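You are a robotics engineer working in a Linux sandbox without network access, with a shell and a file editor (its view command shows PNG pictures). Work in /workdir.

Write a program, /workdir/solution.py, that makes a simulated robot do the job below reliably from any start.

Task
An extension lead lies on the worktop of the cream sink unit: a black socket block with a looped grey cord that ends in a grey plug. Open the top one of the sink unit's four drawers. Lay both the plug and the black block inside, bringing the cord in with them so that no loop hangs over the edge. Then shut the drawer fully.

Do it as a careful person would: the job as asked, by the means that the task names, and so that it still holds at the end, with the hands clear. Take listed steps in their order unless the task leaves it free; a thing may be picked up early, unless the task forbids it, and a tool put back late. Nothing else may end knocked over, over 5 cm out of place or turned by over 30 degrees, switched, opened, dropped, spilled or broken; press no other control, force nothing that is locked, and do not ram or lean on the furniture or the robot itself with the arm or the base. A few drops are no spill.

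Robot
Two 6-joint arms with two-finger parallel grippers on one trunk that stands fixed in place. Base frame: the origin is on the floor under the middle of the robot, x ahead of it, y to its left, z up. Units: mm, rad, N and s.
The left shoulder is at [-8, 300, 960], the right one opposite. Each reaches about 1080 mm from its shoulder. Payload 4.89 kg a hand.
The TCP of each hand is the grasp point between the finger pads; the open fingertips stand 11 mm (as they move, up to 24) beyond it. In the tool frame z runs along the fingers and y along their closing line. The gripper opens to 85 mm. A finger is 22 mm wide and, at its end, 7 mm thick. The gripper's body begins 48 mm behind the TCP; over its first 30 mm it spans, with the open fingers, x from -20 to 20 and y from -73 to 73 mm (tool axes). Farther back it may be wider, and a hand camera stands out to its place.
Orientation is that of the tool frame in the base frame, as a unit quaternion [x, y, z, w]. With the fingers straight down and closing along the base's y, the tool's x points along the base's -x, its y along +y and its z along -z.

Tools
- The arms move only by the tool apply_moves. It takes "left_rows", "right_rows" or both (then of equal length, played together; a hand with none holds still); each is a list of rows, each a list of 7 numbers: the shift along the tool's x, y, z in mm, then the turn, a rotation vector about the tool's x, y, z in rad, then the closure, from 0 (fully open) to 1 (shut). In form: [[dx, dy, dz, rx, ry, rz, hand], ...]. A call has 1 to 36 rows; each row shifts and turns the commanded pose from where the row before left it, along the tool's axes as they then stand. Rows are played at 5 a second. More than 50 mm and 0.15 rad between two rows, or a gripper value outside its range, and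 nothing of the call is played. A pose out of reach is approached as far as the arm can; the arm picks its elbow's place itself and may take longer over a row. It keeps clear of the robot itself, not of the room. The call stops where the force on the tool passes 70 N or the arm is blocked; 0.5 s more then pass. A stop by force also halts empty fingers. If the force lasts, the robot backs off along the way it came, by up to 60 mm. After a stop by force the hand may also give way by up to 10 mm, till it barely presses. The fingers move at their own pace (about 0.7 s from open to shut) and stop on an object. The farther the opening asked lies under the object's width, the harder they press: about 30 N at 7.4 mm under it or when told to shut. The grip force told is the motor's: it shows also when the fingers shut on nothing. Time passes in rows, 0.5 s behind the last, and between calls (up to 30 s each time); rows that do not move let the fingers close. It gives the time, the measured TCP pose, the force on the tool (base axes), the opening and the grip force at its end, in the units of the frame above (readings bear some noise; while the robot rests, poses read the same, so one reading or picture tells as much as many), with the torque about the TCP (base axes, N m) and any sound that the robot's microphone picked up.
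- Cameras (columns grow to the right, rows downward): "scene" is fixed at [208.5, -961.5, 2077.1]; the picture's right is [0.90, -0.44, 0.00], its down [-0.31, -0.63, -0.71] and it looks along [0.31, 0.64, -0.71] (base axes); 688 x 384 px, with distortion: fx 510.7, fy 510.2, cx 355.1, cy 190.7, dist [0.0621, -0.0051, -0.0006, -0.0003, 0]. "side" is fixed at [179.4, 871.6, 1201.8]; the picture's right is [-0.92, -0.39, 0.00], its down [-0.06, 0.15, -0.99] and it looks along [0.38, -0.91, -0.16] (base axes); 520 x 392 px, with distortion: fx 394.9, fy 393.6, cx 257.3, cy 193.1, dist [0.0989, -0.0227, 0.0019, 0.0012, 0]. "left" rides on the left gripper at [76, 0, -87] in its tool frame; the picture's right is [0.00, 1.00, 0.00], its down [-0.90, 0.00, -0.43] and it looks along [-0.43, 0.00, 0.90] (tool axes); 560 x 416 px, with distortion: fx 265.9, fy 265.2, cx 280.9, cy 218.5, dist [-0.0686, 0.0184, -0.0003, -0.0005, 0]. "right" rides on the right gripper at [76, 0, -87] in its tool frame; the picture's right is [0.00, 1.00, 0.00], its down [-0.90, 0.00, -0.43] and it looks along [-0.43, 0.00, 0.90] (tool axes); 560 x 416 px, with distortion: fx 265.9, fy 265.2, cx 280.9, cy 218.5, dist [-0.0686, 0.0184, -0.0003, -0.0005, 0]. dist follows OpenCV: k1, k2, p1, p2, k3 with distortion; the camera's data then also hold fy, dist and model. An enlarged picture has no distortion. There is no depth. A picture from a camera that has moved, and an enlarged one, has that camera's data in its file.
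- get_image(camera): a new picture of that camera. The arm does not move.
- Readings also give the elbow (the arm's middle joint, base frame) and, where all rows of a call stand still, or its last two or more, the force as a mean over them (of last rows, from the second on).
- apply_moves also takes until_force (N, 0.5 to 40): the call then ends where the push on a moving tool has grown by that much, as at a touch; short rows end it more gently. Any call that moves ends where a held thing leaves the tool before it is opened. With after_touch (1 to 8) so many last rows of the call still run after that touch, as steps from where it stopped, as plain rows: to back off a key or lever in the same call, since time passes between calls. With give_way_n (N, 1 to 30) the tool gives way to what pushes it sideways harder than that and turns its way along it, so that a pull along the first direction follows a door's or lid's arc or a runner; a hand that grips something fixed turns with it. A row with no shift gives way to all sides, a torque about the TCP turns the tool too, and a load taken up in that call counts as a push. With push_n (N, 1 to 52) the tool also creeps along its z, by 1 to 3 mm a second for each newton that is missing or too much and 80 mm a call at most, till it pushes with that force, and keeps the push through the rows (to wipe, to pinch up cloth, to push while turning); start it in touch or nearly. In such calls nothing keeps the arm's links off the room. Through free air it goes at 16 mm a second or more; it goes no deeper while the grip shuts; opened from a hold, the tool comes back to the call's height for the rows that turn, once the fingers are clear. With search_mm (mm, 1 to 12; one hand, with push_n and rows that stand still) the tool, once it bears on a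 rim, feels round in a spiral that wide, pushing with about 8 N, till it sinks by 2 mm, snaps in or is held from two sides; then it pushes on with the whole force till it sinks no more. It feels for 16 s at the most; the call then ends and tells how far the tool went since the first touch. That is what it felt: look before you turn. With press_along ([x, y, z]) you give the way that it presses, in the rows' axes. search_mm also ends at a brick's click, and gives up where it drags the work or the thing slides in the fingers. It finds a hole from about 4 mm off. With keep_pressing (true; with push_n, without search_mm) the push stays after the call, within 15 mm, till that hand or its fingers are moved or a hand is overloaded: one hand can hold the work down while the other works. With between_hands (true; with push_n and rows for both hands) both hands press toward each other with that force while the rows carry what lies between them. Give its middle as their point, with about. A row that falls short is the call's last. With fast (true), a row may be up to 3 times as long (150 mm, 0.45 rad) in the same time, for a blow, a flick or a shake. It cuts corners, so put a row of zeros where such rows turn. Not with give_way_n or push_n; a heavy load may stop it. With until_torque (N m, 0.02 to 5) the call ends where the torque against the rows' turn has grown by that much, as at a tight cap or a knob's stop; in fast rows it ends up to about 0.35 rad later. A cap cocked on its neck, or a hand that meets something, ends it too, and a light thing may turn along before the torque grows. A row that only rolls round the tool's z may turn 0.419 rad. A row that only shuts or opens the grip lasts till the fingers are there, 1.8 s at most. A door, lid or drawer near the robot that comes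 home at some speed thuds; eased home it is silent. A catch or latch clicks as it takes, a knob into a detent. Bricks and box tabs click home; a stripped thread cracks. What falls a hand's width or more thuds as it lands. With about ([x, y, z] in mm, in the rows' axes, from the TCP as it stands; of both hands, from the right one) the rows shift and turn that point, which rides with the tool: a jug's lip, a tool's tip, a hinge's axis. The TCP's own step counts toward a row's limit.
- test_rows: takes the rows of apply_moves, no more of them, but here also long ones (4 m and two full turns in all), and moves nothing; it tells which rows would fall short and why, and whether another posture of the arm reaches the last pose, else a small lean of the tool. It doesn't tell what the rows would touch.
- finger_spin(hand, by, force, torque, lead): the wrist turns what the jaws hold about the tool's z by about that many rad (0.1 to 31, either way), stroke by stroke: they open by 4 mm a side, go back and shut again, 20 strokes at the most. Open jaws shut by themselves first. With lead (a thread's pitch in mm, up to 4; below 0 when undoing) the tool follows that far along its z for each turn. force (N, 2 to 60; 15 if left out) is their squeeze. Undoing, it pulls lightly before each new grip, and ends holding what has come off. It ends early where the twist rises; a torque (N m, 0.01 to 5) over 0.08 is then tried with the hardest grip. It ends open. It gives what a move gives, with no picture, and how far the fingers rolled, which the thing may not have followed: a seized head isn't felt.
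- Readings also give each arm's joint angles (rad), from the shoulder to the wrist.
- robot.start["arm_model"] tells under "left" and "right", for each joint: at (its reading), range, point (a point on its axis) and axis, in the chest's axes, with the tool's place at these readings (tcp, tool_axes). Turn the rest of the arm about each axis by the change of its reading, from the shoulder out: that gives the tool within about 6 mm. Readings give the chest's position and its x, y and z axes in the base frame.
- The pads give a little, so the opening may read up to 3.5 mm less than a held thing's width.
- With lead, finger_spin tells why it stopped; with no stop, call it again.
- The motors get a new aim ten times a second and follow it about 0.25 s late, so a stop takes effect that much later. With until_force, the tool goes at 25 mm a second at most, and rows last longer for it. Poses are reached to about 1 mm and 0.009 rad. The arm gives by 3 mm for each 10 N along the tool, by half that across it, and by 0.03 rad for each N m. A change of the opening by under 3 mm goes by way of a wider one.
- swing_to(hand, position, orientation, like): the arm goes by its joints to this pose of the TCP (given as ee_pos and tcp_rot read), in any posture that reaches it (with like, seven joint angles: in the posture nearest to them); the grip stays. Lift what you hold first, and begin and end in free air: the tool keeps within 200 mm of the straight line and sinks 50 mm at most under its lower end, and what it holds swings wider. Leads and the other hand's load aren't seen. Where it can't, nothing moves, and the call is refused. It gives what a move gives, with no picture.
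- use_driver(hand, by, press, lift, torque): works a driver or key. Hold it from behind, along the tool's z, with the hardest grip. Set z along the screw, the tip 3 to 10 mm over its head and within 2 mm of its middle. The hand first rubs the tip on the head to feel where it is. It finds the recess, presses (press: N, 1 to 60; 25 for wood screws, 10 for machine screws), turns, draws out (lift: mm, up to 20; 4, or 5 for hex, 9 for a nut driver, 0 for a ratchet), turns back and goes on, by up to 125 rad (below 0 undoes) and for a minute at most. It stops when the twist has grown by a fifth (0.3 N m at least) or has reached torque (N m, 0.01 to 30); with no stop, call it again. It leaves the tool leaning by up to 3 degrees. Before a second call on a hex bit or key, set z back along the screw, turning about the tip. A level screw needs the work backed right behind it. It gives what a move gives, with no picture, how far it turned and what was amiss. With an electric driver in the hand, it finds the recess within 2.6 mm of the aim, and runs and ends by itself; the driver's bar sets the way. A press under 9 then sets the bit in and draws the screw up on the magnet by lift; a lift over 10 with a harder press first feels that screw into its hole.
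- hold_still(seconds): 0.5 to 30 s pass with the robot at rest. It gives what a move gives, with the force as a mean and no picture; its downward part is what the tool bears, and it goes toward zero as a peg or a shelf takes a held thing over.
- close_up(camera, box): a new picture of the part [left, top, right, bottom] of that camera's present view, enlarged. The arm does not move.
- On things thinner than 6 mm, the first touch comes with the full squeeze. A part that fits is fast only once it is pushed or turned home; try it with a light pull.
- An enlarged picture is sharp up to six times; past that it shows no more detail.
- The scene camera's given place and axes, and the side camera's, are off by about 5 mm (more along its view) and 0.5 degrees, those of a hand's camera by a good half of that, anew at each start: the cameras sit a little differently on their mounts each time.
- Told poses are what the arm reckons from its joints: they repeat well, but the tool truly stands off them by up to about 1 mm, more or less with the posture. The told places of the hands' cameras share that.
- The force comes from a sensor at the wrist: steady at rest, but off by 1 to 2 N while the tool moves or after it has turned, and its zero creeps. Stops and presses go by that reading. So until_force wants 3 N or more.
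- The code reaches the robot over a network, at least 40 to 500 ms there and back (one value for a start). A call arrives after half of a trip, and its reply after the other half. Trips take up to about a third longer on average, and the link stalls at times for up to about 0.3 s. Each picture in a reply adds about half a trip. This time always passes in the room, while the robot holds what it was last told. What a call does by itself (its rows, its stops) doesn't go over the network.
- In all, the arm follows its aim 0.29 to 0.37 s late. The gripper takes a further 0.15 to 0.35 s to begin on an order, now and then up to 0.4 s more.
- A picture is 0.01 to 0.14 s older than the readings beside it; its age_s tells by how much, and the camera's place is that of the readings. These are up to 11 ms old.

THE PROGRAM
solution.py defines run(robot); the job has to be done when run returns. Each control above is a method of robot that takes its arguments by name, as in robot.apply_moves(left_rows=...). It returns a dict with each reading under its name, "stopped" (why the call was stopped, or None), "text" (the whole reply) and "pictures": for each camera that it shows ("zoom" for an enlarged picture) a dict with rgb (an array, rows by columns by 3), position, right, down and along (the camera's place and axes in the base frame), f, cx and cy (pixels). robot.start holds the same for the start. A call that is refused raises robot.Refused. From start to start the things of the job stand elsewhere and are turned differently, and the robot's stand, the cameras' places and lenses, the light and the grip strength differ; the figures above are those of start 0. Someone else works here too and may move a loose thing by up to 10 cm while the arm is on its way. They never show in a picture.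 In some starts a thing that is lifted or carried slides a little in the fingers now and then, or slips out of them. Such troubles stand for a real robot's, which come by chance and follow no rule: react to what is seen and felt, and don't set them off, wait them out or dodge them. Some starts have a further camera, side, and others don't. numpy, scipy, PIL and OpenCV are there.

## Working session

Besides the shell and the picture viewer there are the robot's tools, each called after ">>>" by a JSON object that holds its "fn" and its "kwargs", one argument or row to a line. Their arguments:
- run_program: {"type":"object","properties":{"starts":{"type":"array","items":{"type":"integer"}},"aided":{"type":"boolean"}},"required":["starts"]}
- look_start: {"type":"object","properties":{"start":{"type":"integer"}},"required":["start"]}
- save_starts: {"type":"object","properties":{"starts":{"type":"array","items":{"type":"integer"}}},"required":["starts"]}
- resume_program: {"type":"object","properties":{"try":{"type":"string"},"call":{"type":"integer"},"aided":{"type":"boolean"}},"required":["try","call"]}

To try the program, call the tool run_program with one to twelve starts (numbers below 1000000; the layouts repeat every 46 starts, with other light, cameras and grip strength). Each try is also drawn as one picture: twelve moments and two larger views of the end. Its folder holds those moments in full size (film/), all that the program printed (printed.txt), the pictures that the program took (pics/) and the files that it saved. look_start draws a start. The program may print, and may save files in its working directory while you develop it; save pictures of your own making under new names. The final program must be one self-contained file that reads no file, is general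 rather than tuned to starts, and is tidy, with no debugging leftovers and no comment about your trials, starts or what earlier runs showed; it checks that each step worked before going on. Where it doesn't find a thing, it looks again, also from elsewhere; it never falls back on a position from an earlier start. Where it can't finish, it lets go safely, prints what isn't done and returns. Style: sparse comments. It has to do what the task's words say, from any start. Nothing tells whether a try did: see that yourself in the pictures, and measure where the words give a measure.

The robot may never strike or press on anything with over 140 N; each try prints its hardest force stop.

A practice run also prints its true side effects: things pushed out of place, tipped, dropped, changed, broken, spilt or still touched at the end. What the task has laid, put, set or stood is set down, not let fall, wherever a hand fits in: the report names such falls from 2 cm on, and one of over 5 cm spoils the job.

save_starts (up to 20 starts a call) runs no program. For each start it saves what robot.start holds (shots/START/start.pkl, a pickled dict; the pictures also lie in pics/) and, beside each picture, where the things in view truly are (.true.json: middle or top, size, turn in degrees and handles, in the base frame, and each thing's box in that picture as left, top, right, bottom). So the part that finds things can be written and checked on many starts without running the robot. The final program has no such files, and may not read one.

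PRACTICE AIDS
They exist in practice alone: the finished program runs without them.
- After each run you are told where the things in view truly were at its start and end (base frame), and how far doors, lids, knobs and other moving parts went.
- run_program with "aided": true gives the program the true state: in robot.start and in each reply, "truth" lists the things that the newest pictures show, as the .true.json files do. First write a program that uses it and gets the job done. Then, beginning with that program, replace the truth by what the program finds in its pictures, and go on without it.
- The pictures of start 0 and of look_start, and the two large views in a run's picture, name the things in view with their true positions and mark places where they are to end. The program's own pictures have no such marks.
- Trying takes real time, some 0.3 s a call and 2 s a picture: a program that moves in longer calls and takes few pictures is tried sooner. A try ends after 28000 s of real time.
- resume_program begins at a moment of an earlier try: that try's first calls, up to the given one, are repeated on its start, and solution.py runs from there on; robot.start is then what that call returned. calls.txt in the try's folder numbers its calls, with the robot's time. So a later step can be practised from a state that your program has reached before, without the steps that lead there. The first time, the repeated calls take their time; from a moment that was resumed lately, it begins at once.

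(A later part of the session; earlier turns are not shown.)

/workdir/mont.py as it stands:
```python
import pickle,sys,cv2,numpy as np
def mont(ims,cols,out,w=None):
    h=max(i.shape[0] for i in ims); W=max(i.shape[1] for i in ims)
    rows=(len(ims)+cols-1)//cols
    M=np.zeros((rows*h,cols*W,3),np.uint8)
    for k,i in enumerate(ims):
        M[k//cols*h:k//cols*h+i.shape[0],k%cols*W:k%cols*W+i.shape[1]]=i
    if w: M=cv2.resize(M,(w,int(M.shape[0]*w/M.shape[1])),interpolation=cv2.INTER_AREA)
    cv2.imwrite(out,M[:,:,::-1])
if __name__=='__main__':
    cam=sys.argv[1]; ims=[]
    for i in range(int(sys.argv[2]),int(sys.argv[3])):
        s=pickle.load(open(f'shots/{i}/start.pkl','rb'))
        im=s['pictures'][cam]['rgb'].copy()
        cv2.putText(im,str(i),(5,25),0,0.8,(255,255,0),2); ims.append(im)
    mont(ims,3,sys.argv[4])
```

View /workdir/v/a.png

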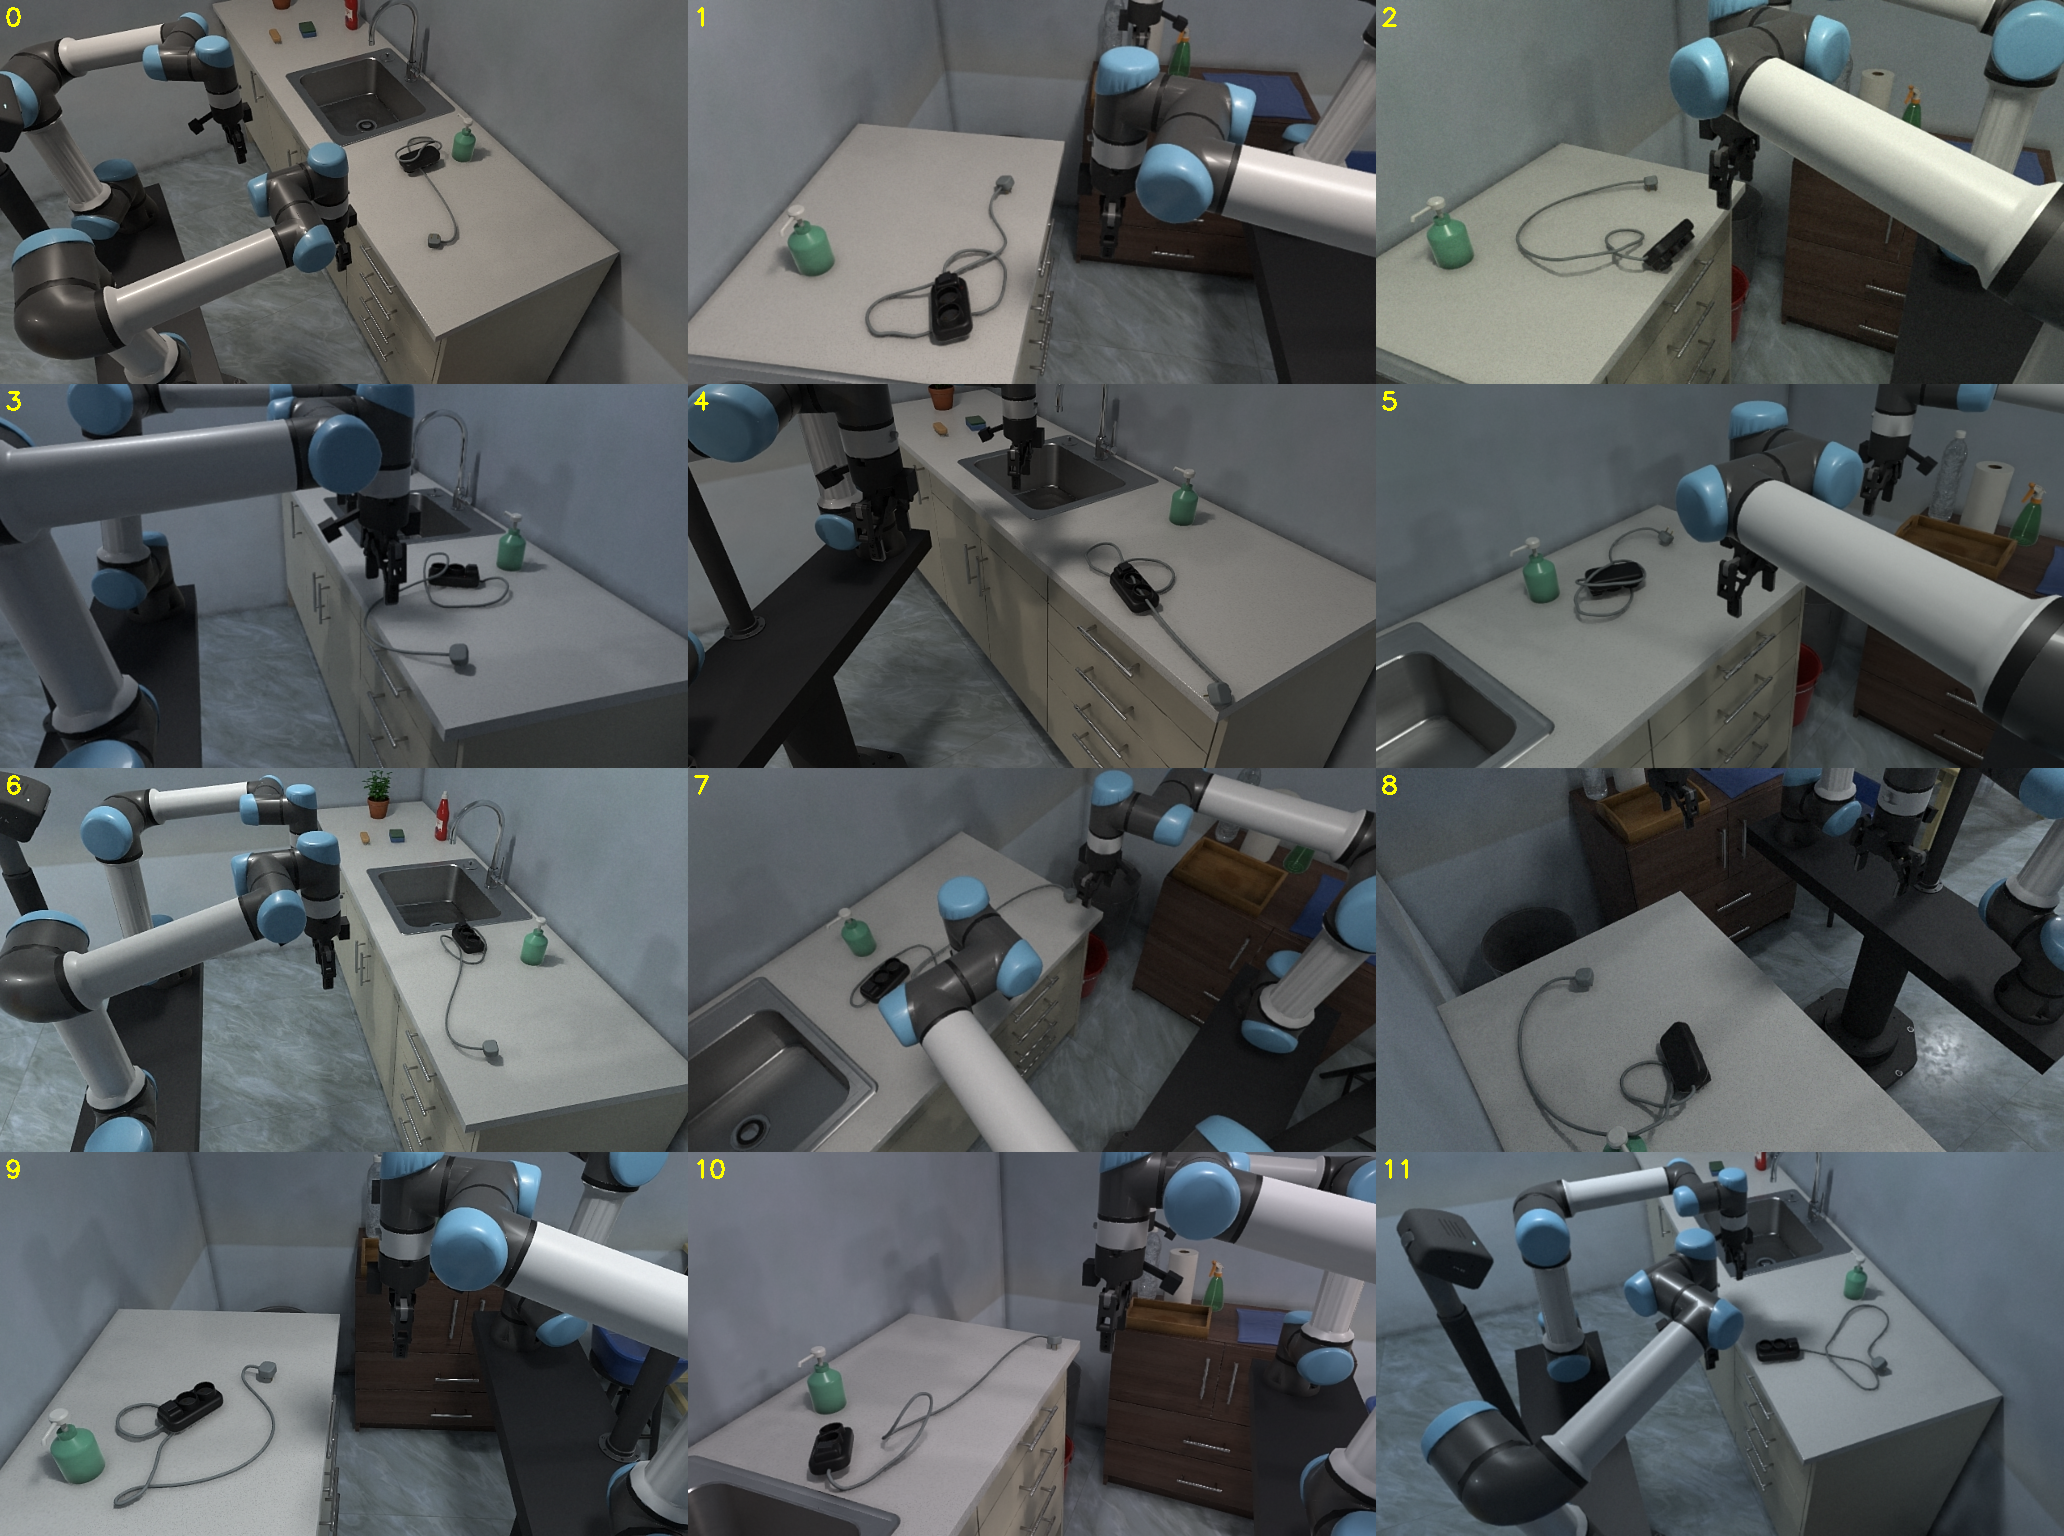

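View /workdir/v/b.png

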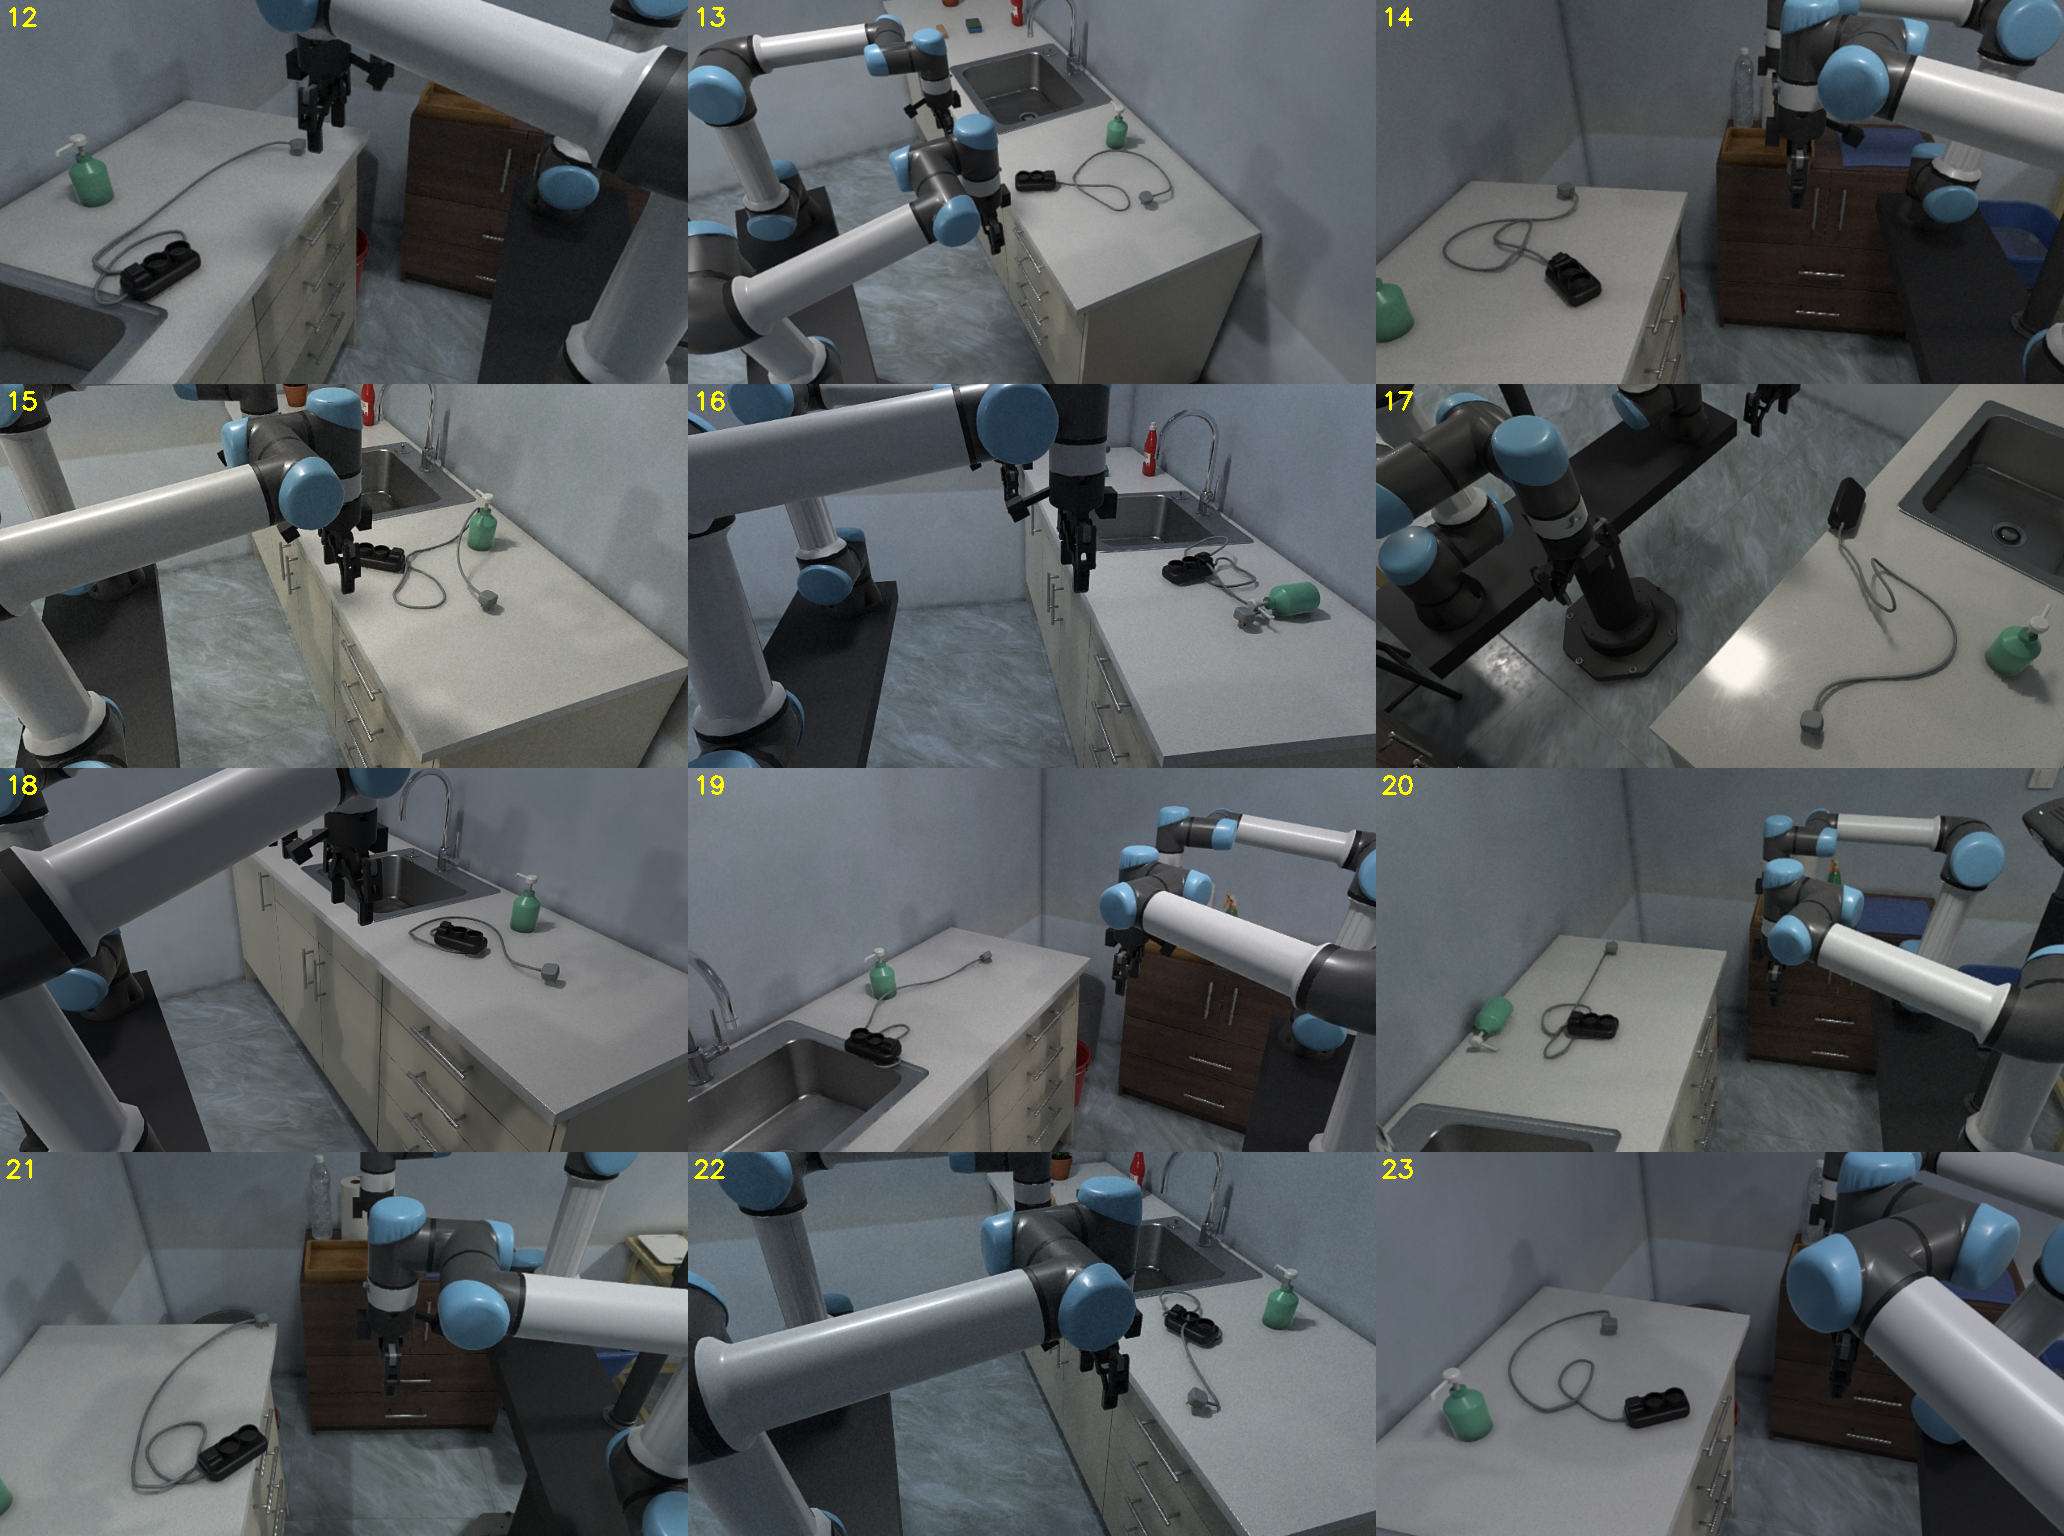

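```bash
cd /workdir; python3 mont.py scene 24 36 v/c.png; python3 mont.py scene 36 46 v/d.png
```

```text
(no output)
```

View /workdir/v/c.png

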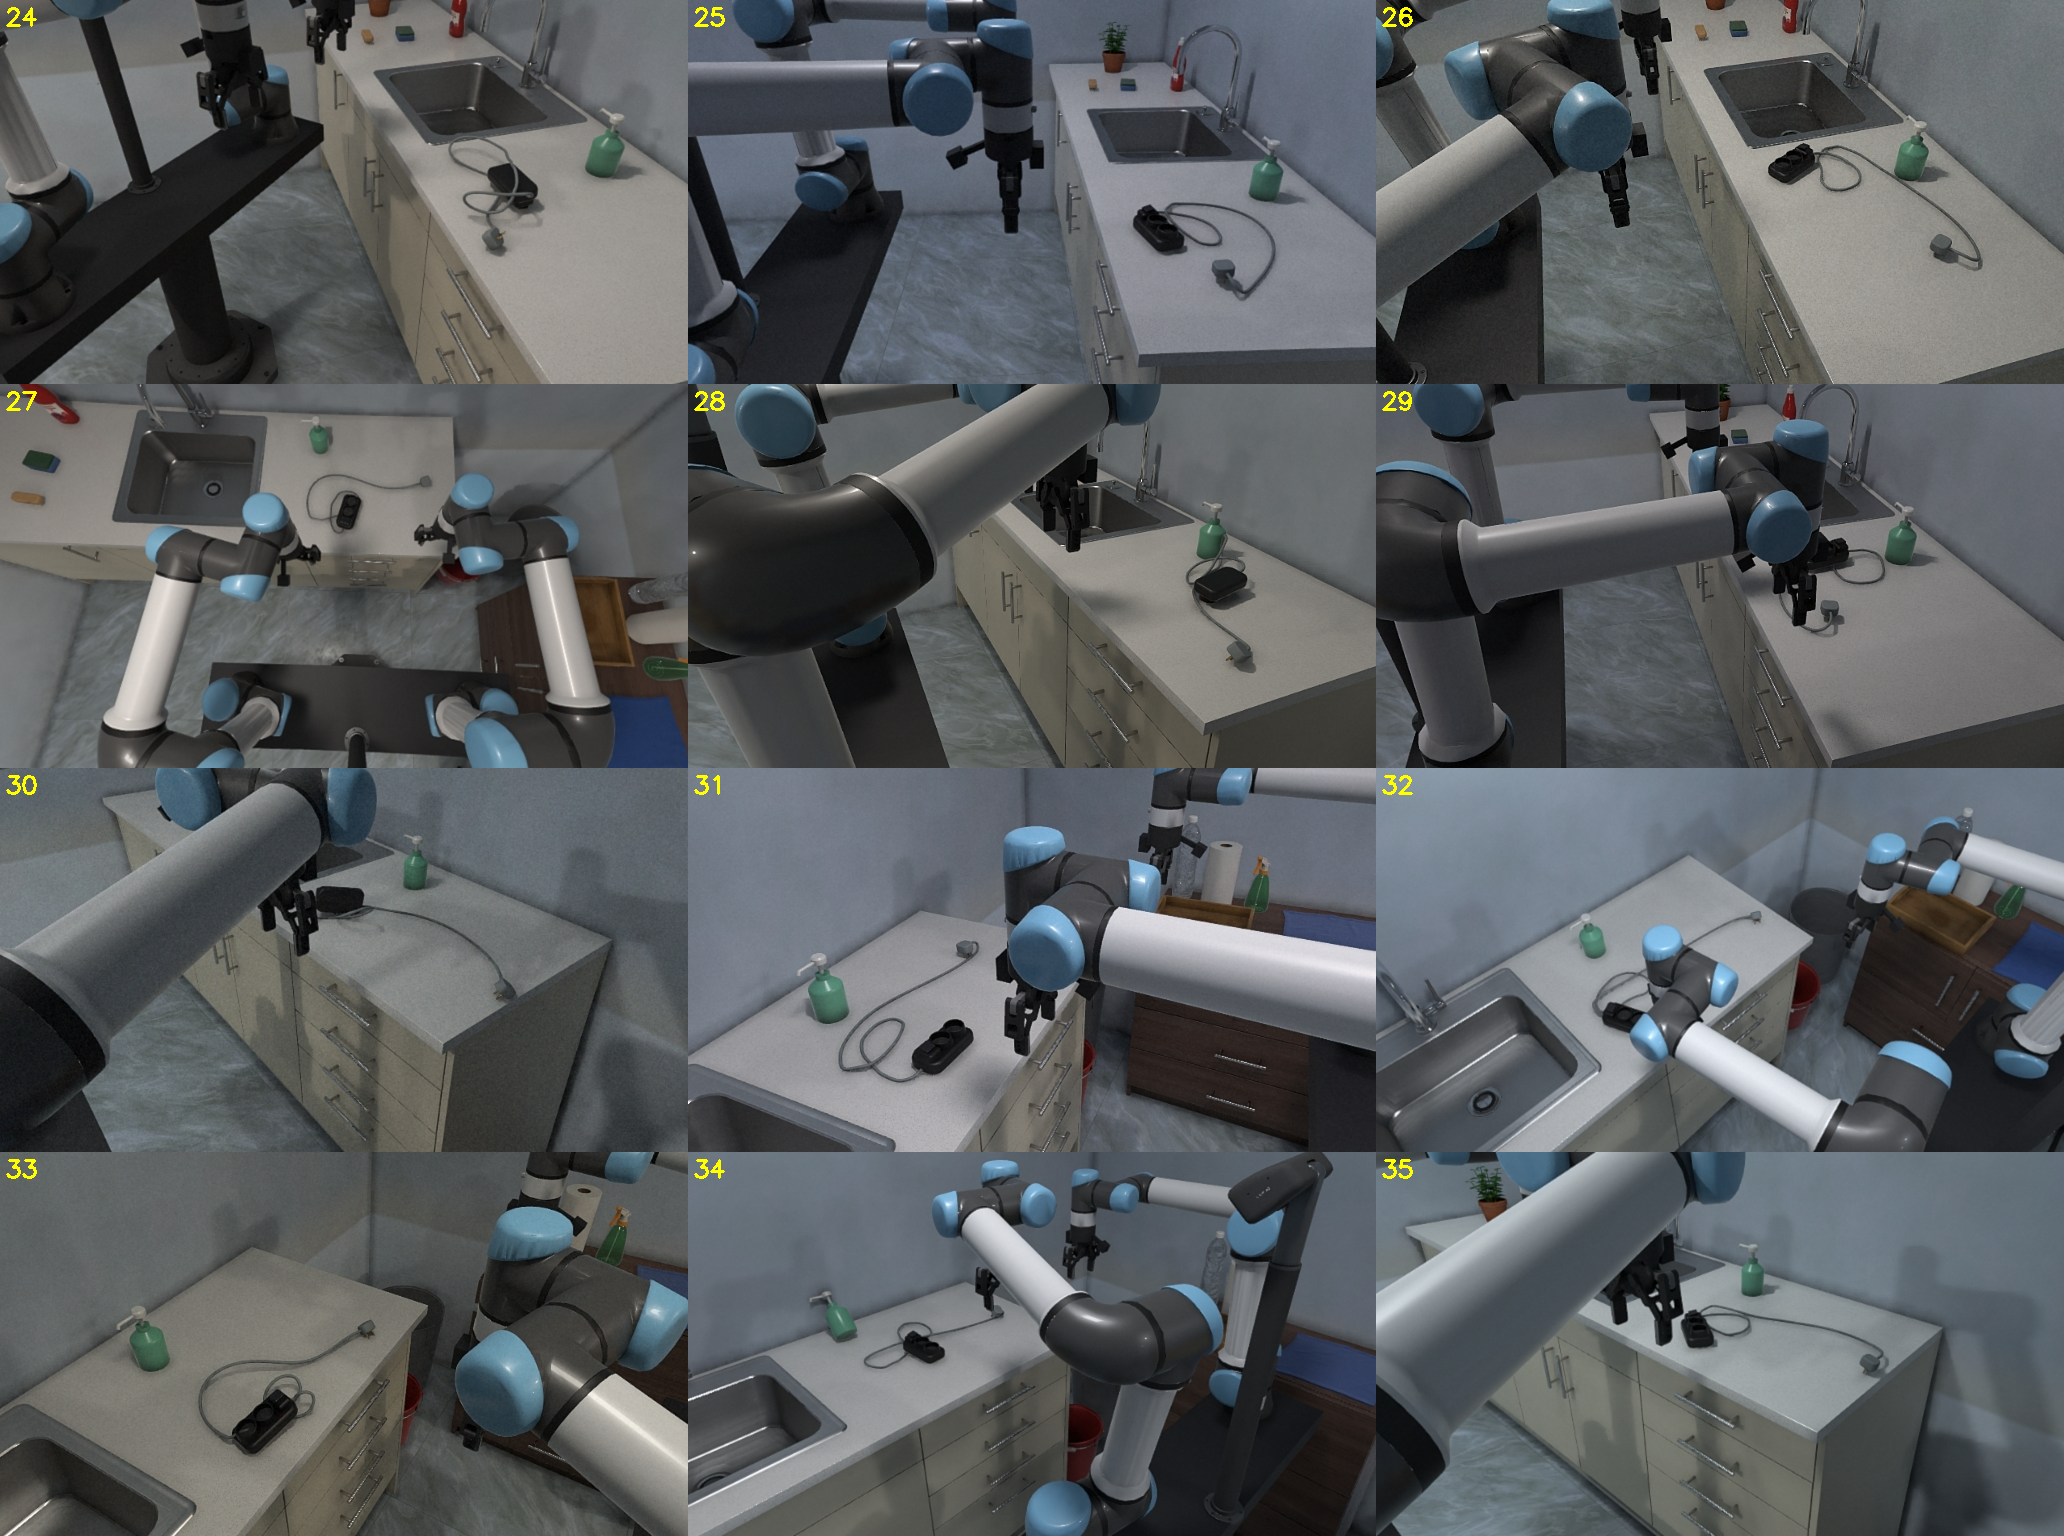

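View /workdir/v/d.png

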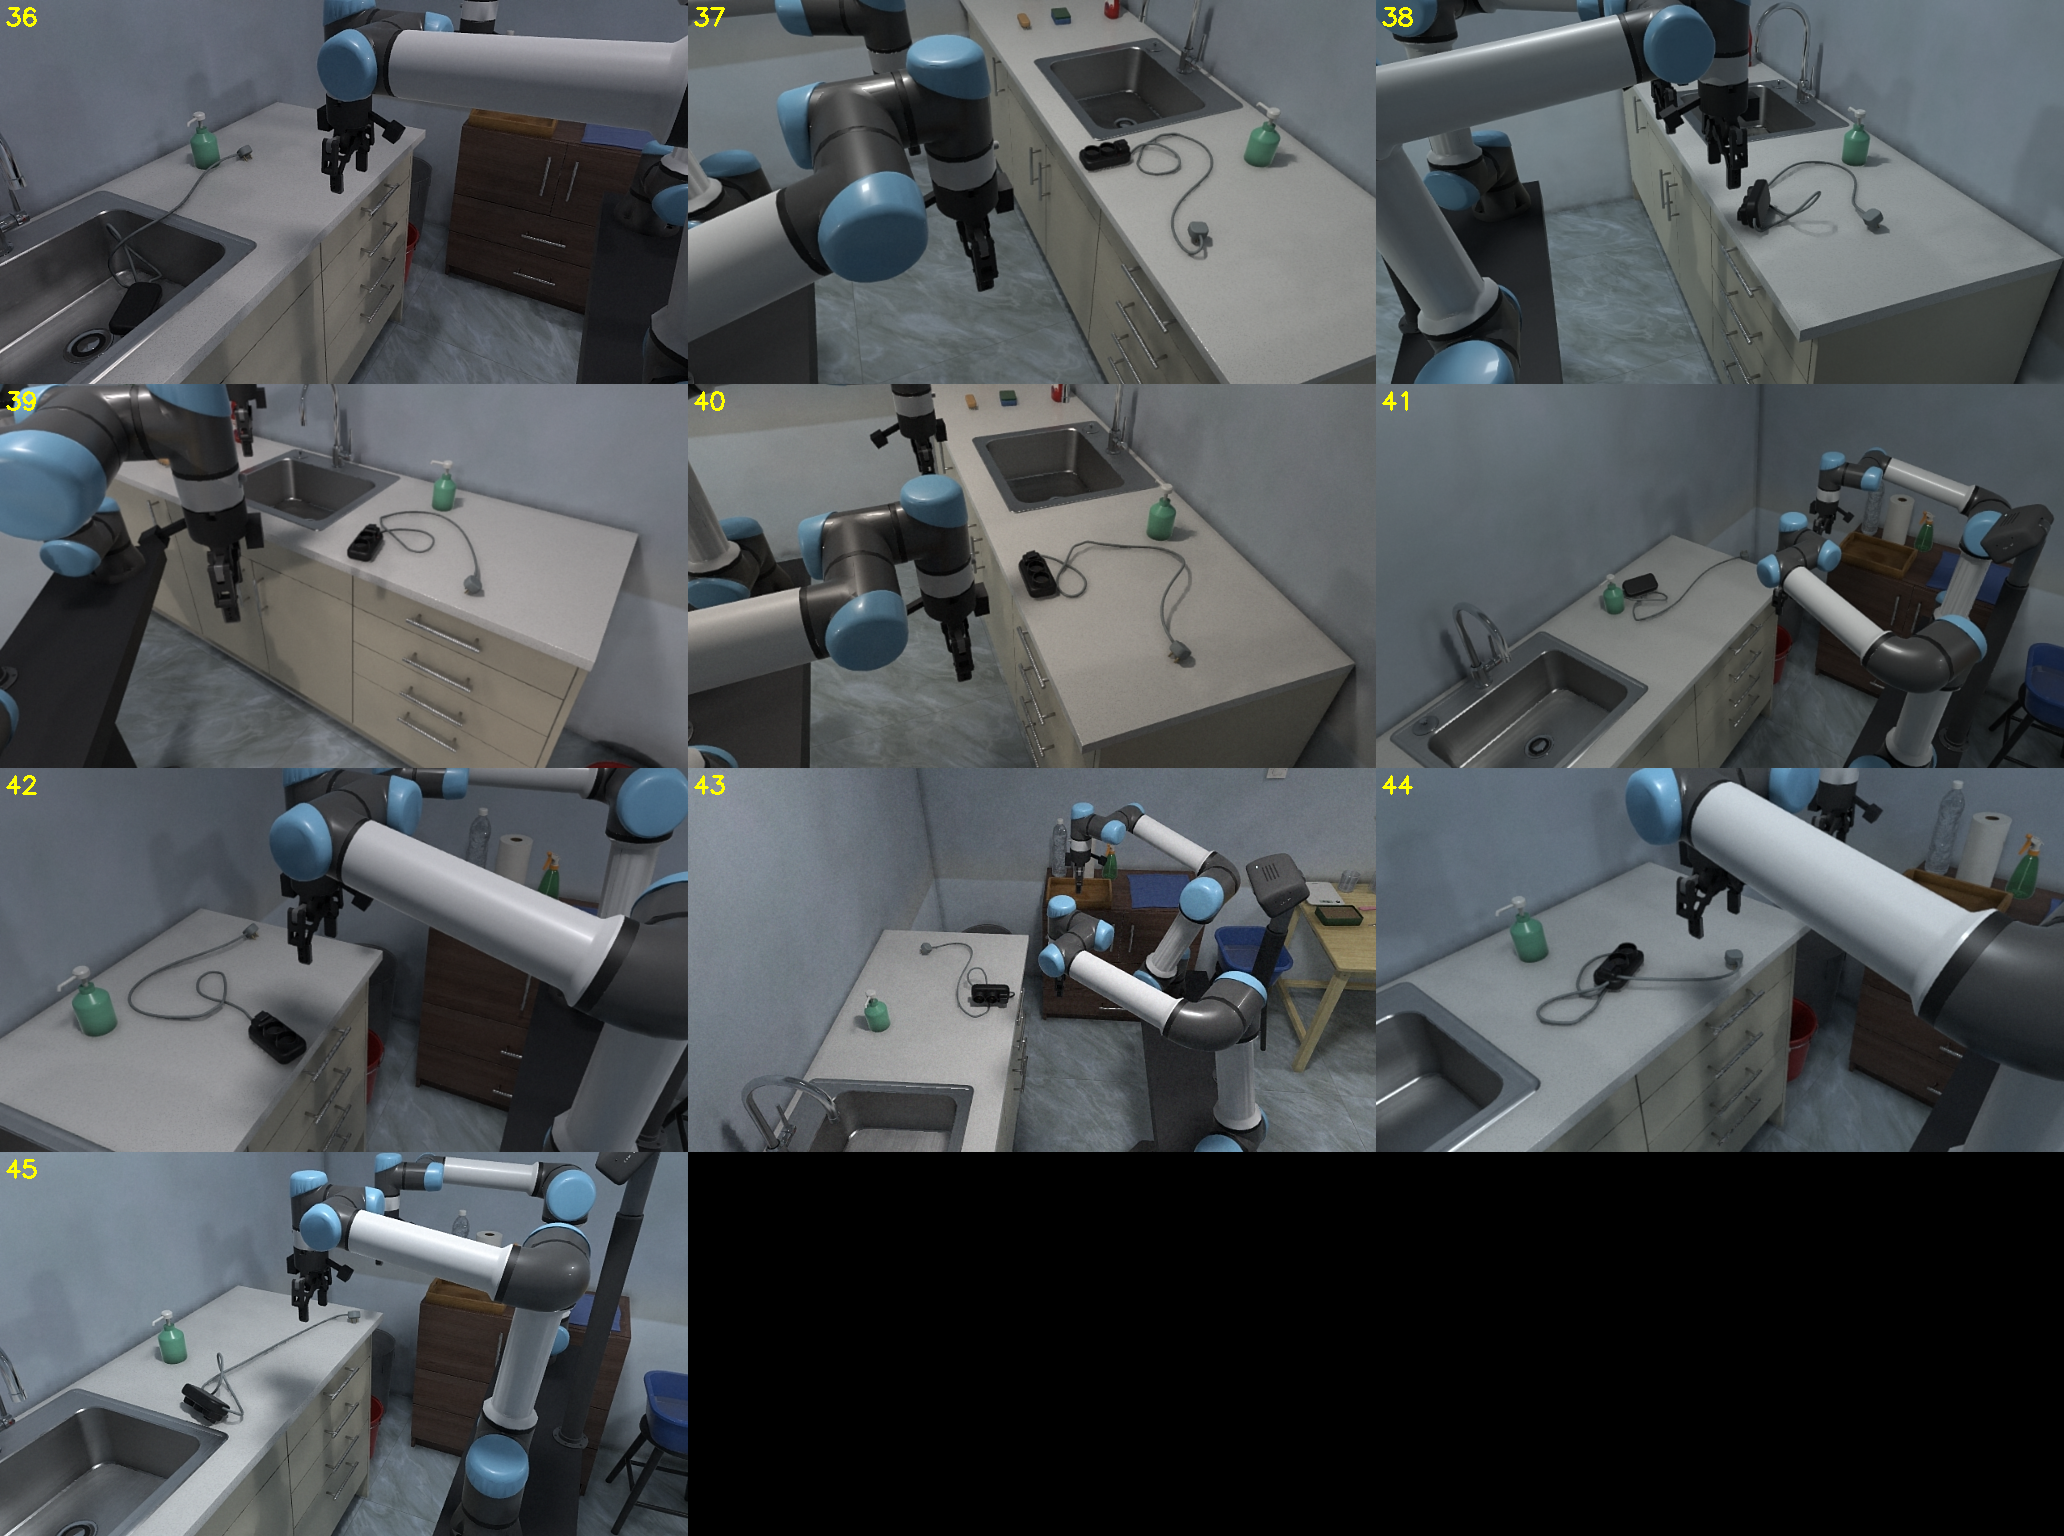

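```bash
mkdir -p /workdir/dev; cd /workdir/dev; cat > base.py <<'E'
import time
import numpy as np
import cv2
from scipy.spatial.transform import Rotation as Rot

def unit(v):
    v=np.asarray(v,float); return v/np.linalg.norm(v)
def frame(z,y):
    z=unit(z); y=np.asarray(y,float); y=unit(y-z*(y@z)); return np.c_[np.cross(y,z),y,z]
DOWN=frame([0,0,-1],[0,1,0])
def rz(a): return Rot.from_euler('z',a,degrees=True).as_matrix()
def ry(a): return Rot.from_euler('y',a,degrees=True).as_matrix()
def rx(a): return Rot.from_euler('x',a,degrees=True).as_matrix()

class Bot:
    def __init__(s,robot):
        s.r=robot; s.last=dict(robot.start)
        s.grip={h:(0.0 if robot.start[h+'_finger_gap']>80 else 1.0) for h in ('left','right')}
    def pose(s,h):
        return np.array(s.last[h+'_ee_pos'],float),Rot.from_quat(s.last[h+'_tcp_rot']).as_matrix()
    def rows(s,h,way,step=40,n=None):
        p,R=s.pose(h); out=[]
        for q,Q in way:
            q=np.asarray(q,float); Q=R if Q is None else Q
            rv=Rot.from_matrix(R.T@Q).as_rotvec()
            k=n or max(1,int(np.ceil(max(np.linalg.norm(q-p)/step,np.linalg.norm(rv)/0.12))))
            d=(q-p)/k
            for i in range(k):
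                out.append([*(R.T@d),*(rv/k),s.grip[h]]); R=R@Rot.from_rotvec(rv/k).as_matrix()
            p=q
        return [[float(x) for x in r] for r in out]
    def play(s,left=None,right=None,**kw):
        n=max(len(left or []),len(right or []))
        for i in range(0,n,36):
            a={}
            for h,r in (('left',left),('right',right)):
                if r: a[h+'_rows']=(r+[[0]*6+[s.grip[h]]]*(n-len(r)))[i:i+36]
            t=time.time()
            o=s.r.apply_moves(**a,**kw); s.last.update(o)
            print('t',o['t'],'real %.1f'%(time.time()-t),o['stopped'],*[(h[0],o.get(h+'_ee_pos'),o.get(h+'_contact_force'),o.get(h+'_finger_gap')) for h in ('left','right') if h+'_rows' in a],list(o.get('pictures',{})))
            if o['stopped']: break
        return o
    def go(s,h,p,R=None,step=40,**kw):
        return s.play(**{h:s.rows(h,[(p,R)],step)},**kw)
    def go2(s,l,r,step=40,**kw):
        n=max(len(s.rows('left',[l],step)),len(s.rows('right',[r],step)))
        return s.play(left=s.rows('left',[l],step,n),right=s.rows('right',[r],step,n),**kw)
    def hand(s,h,g):
        s.grip[h]=g; return s.play(**{h:[[0]*6+[g]]*2})
    def pic(s,c):
        t=time.time(); o=s.r.get_image(camera=c); print('pic',c,time.time()-t); return o['pictures'][c]
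    def zoom(s,c,box):
        return s.r.close_up(camera=c,box=box)['pictures']['zoom']
    def truth(s,name):
        for t in s.last['truth']:
            if name in t['name']: return t
E
cat > e1.py <<'E'
def run(robot):
    b=Bot(robot)
    print(robot.start['truth'])
    o=b.go2(([600,200,1300],ry(-10)@DOWN),([600,-200,1300],ry(-10)@DOWN))
    print(o['text']); print(o.keys())
    b.pic('left'); b.pic('right')
    z=b.zoom('left',[140,104,420,312]); print({k:(v if k!='rgb' else v.shape) for k,v in z.items()})
    z=b.zoom('left',[0,0,560,416]); print({k:(v if k!='rgb' else v.shape) for k,v in z.items()})
    z=b.zoom('scene',[380,120,470,260]); print({k:(v if k!='rgb' else v.shape) for k,v in z.items()})
    b.go2(([500,350,1300],DOWN),([450,-139,1000],ry(-45)@DOWN))
    b.pic('right')
    R=ry(-45)@DOWN@rz(90)
    H=np.array([680,-139,805.])
    b.grip['right']=0.5
    b.go('right',H-R[:,2]*80,R)
    b.pic('right');b.pic('side')
    b.go('right',H,R,step=20,until_force=10)
    b.pic('right');b.pic('side')
    b.hand('right',1)
    o=b.go('right',H-[330,0,0],R,step=15,give_way_n=10)
    print(o['text'])
    b.hand('right',0.5)
    b.go('right',H-[330,0,0]-R[:,2]*60,R)
    b.go('right',[400,-139,1200],DOWN)
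    b.hand('right',0)
    b.pic('right');b.pic('side');b.pic('scene');b.pic('left')
E
cat base.py e1.py > ../solution.py
```

```text
(no output)
```

>>> {"fn": "run_program", "kwargs": {
  "starts": [0],
  "aided": true
}}

```text
start 0: the program ran to its end; ended at 31 s after 24 calls; force stops 0; side effects: none; picture: runs/004_start0/film.png
truly, at the start (base frame, mm): top sink unit drawer middle [925.0, -139.0, 787.0], slid to 0.0 (shut 0.0, open 475.0); extension plug middle [837.0, -202.0, 930.0], turned -32.0 degrees; extension block middle [977.0, 110.0, 938.0], turned -1.0 degrees
truly, at the end (base frame, mm): top sink unit drawer middle [925.0, -139.0, 787.0], slid to -0.0 (shut 0.0, open 475.0); extension plug middle [837.0, -202.0, 930.0], turned -32.0 degrees; extension block middle [977.0, 110.0, 938.0], turned -1.0 degrees
truly, parts that move: top sink unit drawer slides from 0 (shut) to 475 (open) mm: 0 at the start, 0 to 0 on the way, -0 at the end; second sink unit drawer slides from 0 (shut) to 475 (open) mm: 0 at the start, 0 to 0 on the way, 0 at the end; third sink unit drawer slides from 0 (shut) to 475 (open) mm: 0 at the start, 0 to 0 on the way, 0 at the end; extension block switch turns from -10 (shut) to 10 (open) degrees: 7.1 at the start, 7.1 to 7.1 on the way, 7.1 at the end
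_s': 0.017, 'rgb': (414, 560, 3)}
{'position': array([ 511. ,  200.4, 1372.3]), 'right': array([ 0.0029,  1.    , -0.0042]), 'down': array([0.8141, 0.    , 0.5807]), 'along': array([ 0.5806, -0.0052, -0.8141]), 'f': 246.7, 'cx': 280.2, 'cy': 216.8, 'age_s': 0.033, 'rgb': (414, 560, 3)}
{'position': array([ 208.5, -961.5, 2077.1]), 'right': array([ 0.8985, -0.439 ,  0.    ]), 'down': array([-0.3098, -0.6341, -0.7085]), 'along': array([ 0.311 ,  0.6366, -0.7057]), 'f': 1395.2, 'cx': 153.4, 'cy': 192.8, 'age_s': 0.043, 'rgb': (382, 688, 3)}
t 6.3 real 2.3 None ('l', [499.0, 349.8, 1300.6], [-0.2, -0.3, 0.1], 85.1) ('r', [450.4, -138.4, 1000.9], [0.6, 1.1, -0.1], 85.1) []
pic right 1.5689623355865479
t 10.2 real 3.5 None ('r', [624.3, -138.3, 861.2], [0.3, 1.4, -2.5], 42.6) []
pic right 1.0968117713928223
pic side 0.9011380672454834
t 13.9 real 2.7 stopped in row 4 (right hand): the force on the tool changed by as much as was asked; the commanded pose now lies on the row's line, as far along as the tool got ('r', [659.8, -138.5, 824.6], [-2.4, 0.0, -1.6], 42.2) []
pic right 1.509420394897461
pic side 0.8535699844360352
t 16.5 real 2.5 None ('r', [659.5, -138.7, 826.1], [-0.5, 0.3, 0.2], 0.0) []
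t 21.6 real 6.2 None ('r', [350.8, -140.4, 804.2], [-0.2, 0.1, 0.0], 0.0) []
t: 21.6
left_ee_pos: [499.0, 349.9, 1300.6]
left_tcp_rot: [-0.003, 1.0, 0.005, 0.001]
left_contact_force: [-0.1, -0.1, -0.1]
left_wrist_torque: [0.0, -0.01, 0.0]
left_finger_gap: 85.1
left_grip_force: 0.1
left_joint angles: [-0.141, -0.082, 0.0, 1.236, 1.159, 1.581, -0.134]
left_elbow: [27.1, 408.0, 1383.8]
right_ee_pos: [350.8, -140.4, 804.2]
right_tcp_rot: [0.653, 0.653, 0.271, 0.271]
right_contact_force: [-0.2, 0.1, 0.0]
right_wrist_torque: [0.01, -0.02, 0.0]
right_finger_gap: 0.0
right_grip_force: 24.3
right_joint angles: [0.712, 0.635, 0.0, 2.656, 3.939, 2.053, 2.117]
right_elbow: [246.0, -249.9, 1302.2]
right joints allow a turn about the tool's z of: [0.873, -5.061]
chest position: [-0.0, -0.1, 959.9]
chest axes: [[1.0, 0.0, 0.0], [0.0, 1.0, 0.0], [0.0, 0.0, 1.0]]
t 23.4 real 2.2 None ('r', [350.8, -140.3, 804.2], [-0.4, 0.2, 0.5], 43.3) []
t 24.6 real 1.0 None ('r', [307.4, -138.8, 847.3], [-0.4, 0.3, -0.4], 43.3) []
t 28.5 real 3.1 None ('r', [400.0, -138.5, 1199.7], [-0.9, -1.5, 2.7], 43.3) []
t 30.3 real 2.0 None ('r', [400.1, -138.2, 1199.7], [-0.9, -1.3, 3.2], 85.1) []
pic right 1.1453144550323486
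pic side 0.8664469718933105
pic scene 1.0204179286956787
pic left 0.8077218532562256
```

```bash
cd /workdir/runs/004_start0; ls -R | head -70; cat calls.txt | cut -c1-200; head -c 3500 printed.txt
```

```text
.:
calls.txt
film
film.png
pics
printed.txt
solution.py

./film:
00_0s.png
01_6s.png
02_6s.png
03_14s.png
04_14s.png
05_22s.png
06_22s.png
07_28s.png
08_28s.png
09_31s.png
10_31s.png
11_31s.png

./pics:
000_left.json
000_left.png
000_right.json
000_right.png
000_scene.json
000_scene.png
000_side.json
000_side.png
002_left.json
002_left.png
003_right.json
003_right.png
004_zoom.json
004_zoom.png
005_zoom.json
005_zoom.png
006_zoom.json
006_zoom.png
009_right.json
009_right.png
011_right.json
011_right.png
012_side.json
012_side.png
015_right.json
015_right.png
016_side.json
016_side.png
025_right.json
025_right.png
026_side.json
026_side.png
027_scene.json
027_scene.png
028_left.json
028_left.png
1 2.2 s apply_moves
2 2.4 s get_image
3 2.8 s get_image
4 3.0 s close_up
5 3.3 s close_up
6 3.5 s close_up
7 6.3 s apply_moves
8 6.4 s get_image
9 10.2 s apply_moves
10 10.4 s get_image
11 10.7 s get_image
12 13.9 s apply_moves
13 14.1 s get_image
14 14.4 s get_image
15 16.5 s apply_moves
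16 21.6 s apply_moves
17 23.4 s apply_moves
18 24.6 s apply_moves
19 28.5 s apply_moves
20 30.3 s apply_moves
21 30.5 s get_image
22 30.8 s get_image
23 31.0 s get_image
24 31.3 s get_image
[{'name': 'top sink unit drawer', 'centre': [925.0, -139.0, 787.0], 'handles': [[680.0, -139.0, 805.0]], 'moves': 'slides', 'axis': [-1.0, 0.0, 0.0], 'now': 0.0, 'shut_open': [0.0, 475.0]}, {'name': 'extension plug', 'centre': [837.0, -202.0, 930.0], 'size': [36.0, 40.0, 41.0], 'yaw': -32.0, 'tilt': 180, 'foot_top_z': [910.0, 951.0]}, {'name': 'extension block', 'centre': [977.0, 110.0, 938.0], 'size': [135.0, 72.0, 46.0], 'yaw': -1.0, 'tilt': 172, 'foot_top_z': [907.0, 970.0]}]
t 2.2 real 1.9 None ('l', [600.0, 199.2, 1300.6], [-0.3, -0.1, -0.1], 85.1) ('r', [600.0, -199.9, 1299.5], [-0.3, -0.1, 0.2], 85.1) []
t: 2.2
left_ee_pos: [600.0, 199.2, 1300.6]
left_tcp_rot: [0.002, 0.996, -0.004, 0.086]
left_contact_force: [-0.3, -0.1, -0.1]
left_wrist_torque: [0.01, -0.06, 0.01]
left_finger_gap: 85.1
left_grip_force: 0.0
left_joint angles: [0.166, 0.15, 0.0, 1.051, 1.372, 1.592, 0.161]
left_elbow: [120.9, 403.0, 1380.0]
right_ee_pos: [600.0, -199.9, 1299.5]
right_tcp_rot: [0.001, 0.996, -0.002, 0.086]
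right_contact_force: [-0.3, -0.1, 0.2]
right_wrist_torque: [0.01, -0.04, 0.0]
right_finger_gap: 85.1
right_grip_force: 0.1
right_joint angles: [0.169, 0.15, 0.0, 1.052, 1.374, 1.602, 0.168]
right_elbow: [122.1, -401.9, 1380.1]
left joints allow a turn about the tool's z of: [3.142, -2.793]
right joints allow a turn about the tool's z of: [2.793, -3.142]
chest position: [0.1, -0.1, 959.9]
chest axes: [[1.0, 0.0001, 0.0], [-0.0001, 1.0, 0.0], [0.0, 0.0, 1.0]]
dict_keys(['stopped', 'text', 't', 'left_ee_pos', 'left_tcp_rot', 'left_contact_force', 'left_wrist_torque', 'left_finger_gap', 'left_grip_force', 'left_joint angles', 'left_elbow', 'right_ee_pos', 'right_tcp_rot', 'right_contact_force', 'right_wrist_torque', 'right_finger_gap', 'right_grip_force', 'right_joint angles', 'right_elbow', "left joints allow a turn about the tool's z of", "right joints allow a turn about the tool's z of", 'chest position', 'chest axes', 'truth', 'pictures'])
pic left 1.3873786926269531
pic right 1.156553030014038
{'position': array([ 511. ,  200.3, 1372.3]), 'right': array([ 0.003 ,  1.    , -0.0042]), 'down': array([ 8.141e-01, -1.000e-04,  5.806e-01]), 'along': array([ 0.5806, -0.0052, -0.8141]), 'f': 512.8, 'cx': 281.4, 'cy': 227.9, 'age_s': 0.017, 'rgb': (414, 560, 3)}
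{'position': array([ 511. ,  200.4, 1372.3]), 'right': array([ 0.0029,  1.    , -0.0042]), 'down': array([0.8141, 0.    , 0.5807]), 'along': array([ 0.5806, -0.0052, -0.8141]), 'f': 246.7, 'cx': 280.2, 'cy': 216.8, 'age_s': 0.033, 'rgb': (414, 560, 3)}
{'position': array([ 208.5, -961.5, 2077.1]), 'right': array([ 0.8985, -0.439 ,  0.    ]), 'down': array([-0.3098, -0.6341, -0.7085]), 'along': array([ 0.311 ,  0.6366, -0.7057]), 'f': 1395.2, 'cx': 153.4, 'cy': 192.8, 'age_s': 0.043, 'rgb': (382, 688, 3)}
t 6.3 real 2.3 None ('l', [499.0, 349.8, 1300.6], [-0.2, -0.3, 0.1], 85.1) ('r', [450.4, -138.4, 1000.9], [0.6, 1.1, -0.1], 85.1) []
pic right 1.5689623355865479
t 10.2 real 3.5 None ('r', [624.3, -138.3, 861.2], [0.3, 1.4, -2.5], 42.6) []
pic right 1.0968117713928223
pic side 0.9011380672454834
t 13.9 real 2.7 stopped in row 4 (right hand): the force on the tool changed by as much as was asked; the commanded pose now lies on the row's line, as far along as the tool got ('r', [659.8, -138.5, 824.6], [-2.4, 0.0, -1.6], 42.2) []
pic right 1.509420394897461
pic side 0.8535699844360352
t 16.5 real 2.5 None ('r', [659.5, -138.7, 826.1], [-0.5, 0.3, 0.2], 0.0) []
t 21.6 real 6.2 None ('r', [350.8, -14
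```

```bash
cd /workdir; cat > m.py <<'E'
import sys,cv2,numpy as np,os
from mont import mont
cols=int(sys.argv[1]); ims=[]
for f in sys.argv[2:]:
    im=cv2.imread(f)[:,:,::-1].copy(); cv2.putText(im,os.path.basename(f)[:-4],(5,18),0,0.55,(255,255,0),1); ims.append(im)
mont(ims,cols,'/workdir/v/m.png')
E
cd runs/004_start0/pics; python3 /workdir/m.py 3 002* 003*png 2>/dev/null; python3 /workdir/m.py 3 00[2-9]*png 01*png
```

```text
(no output)
```

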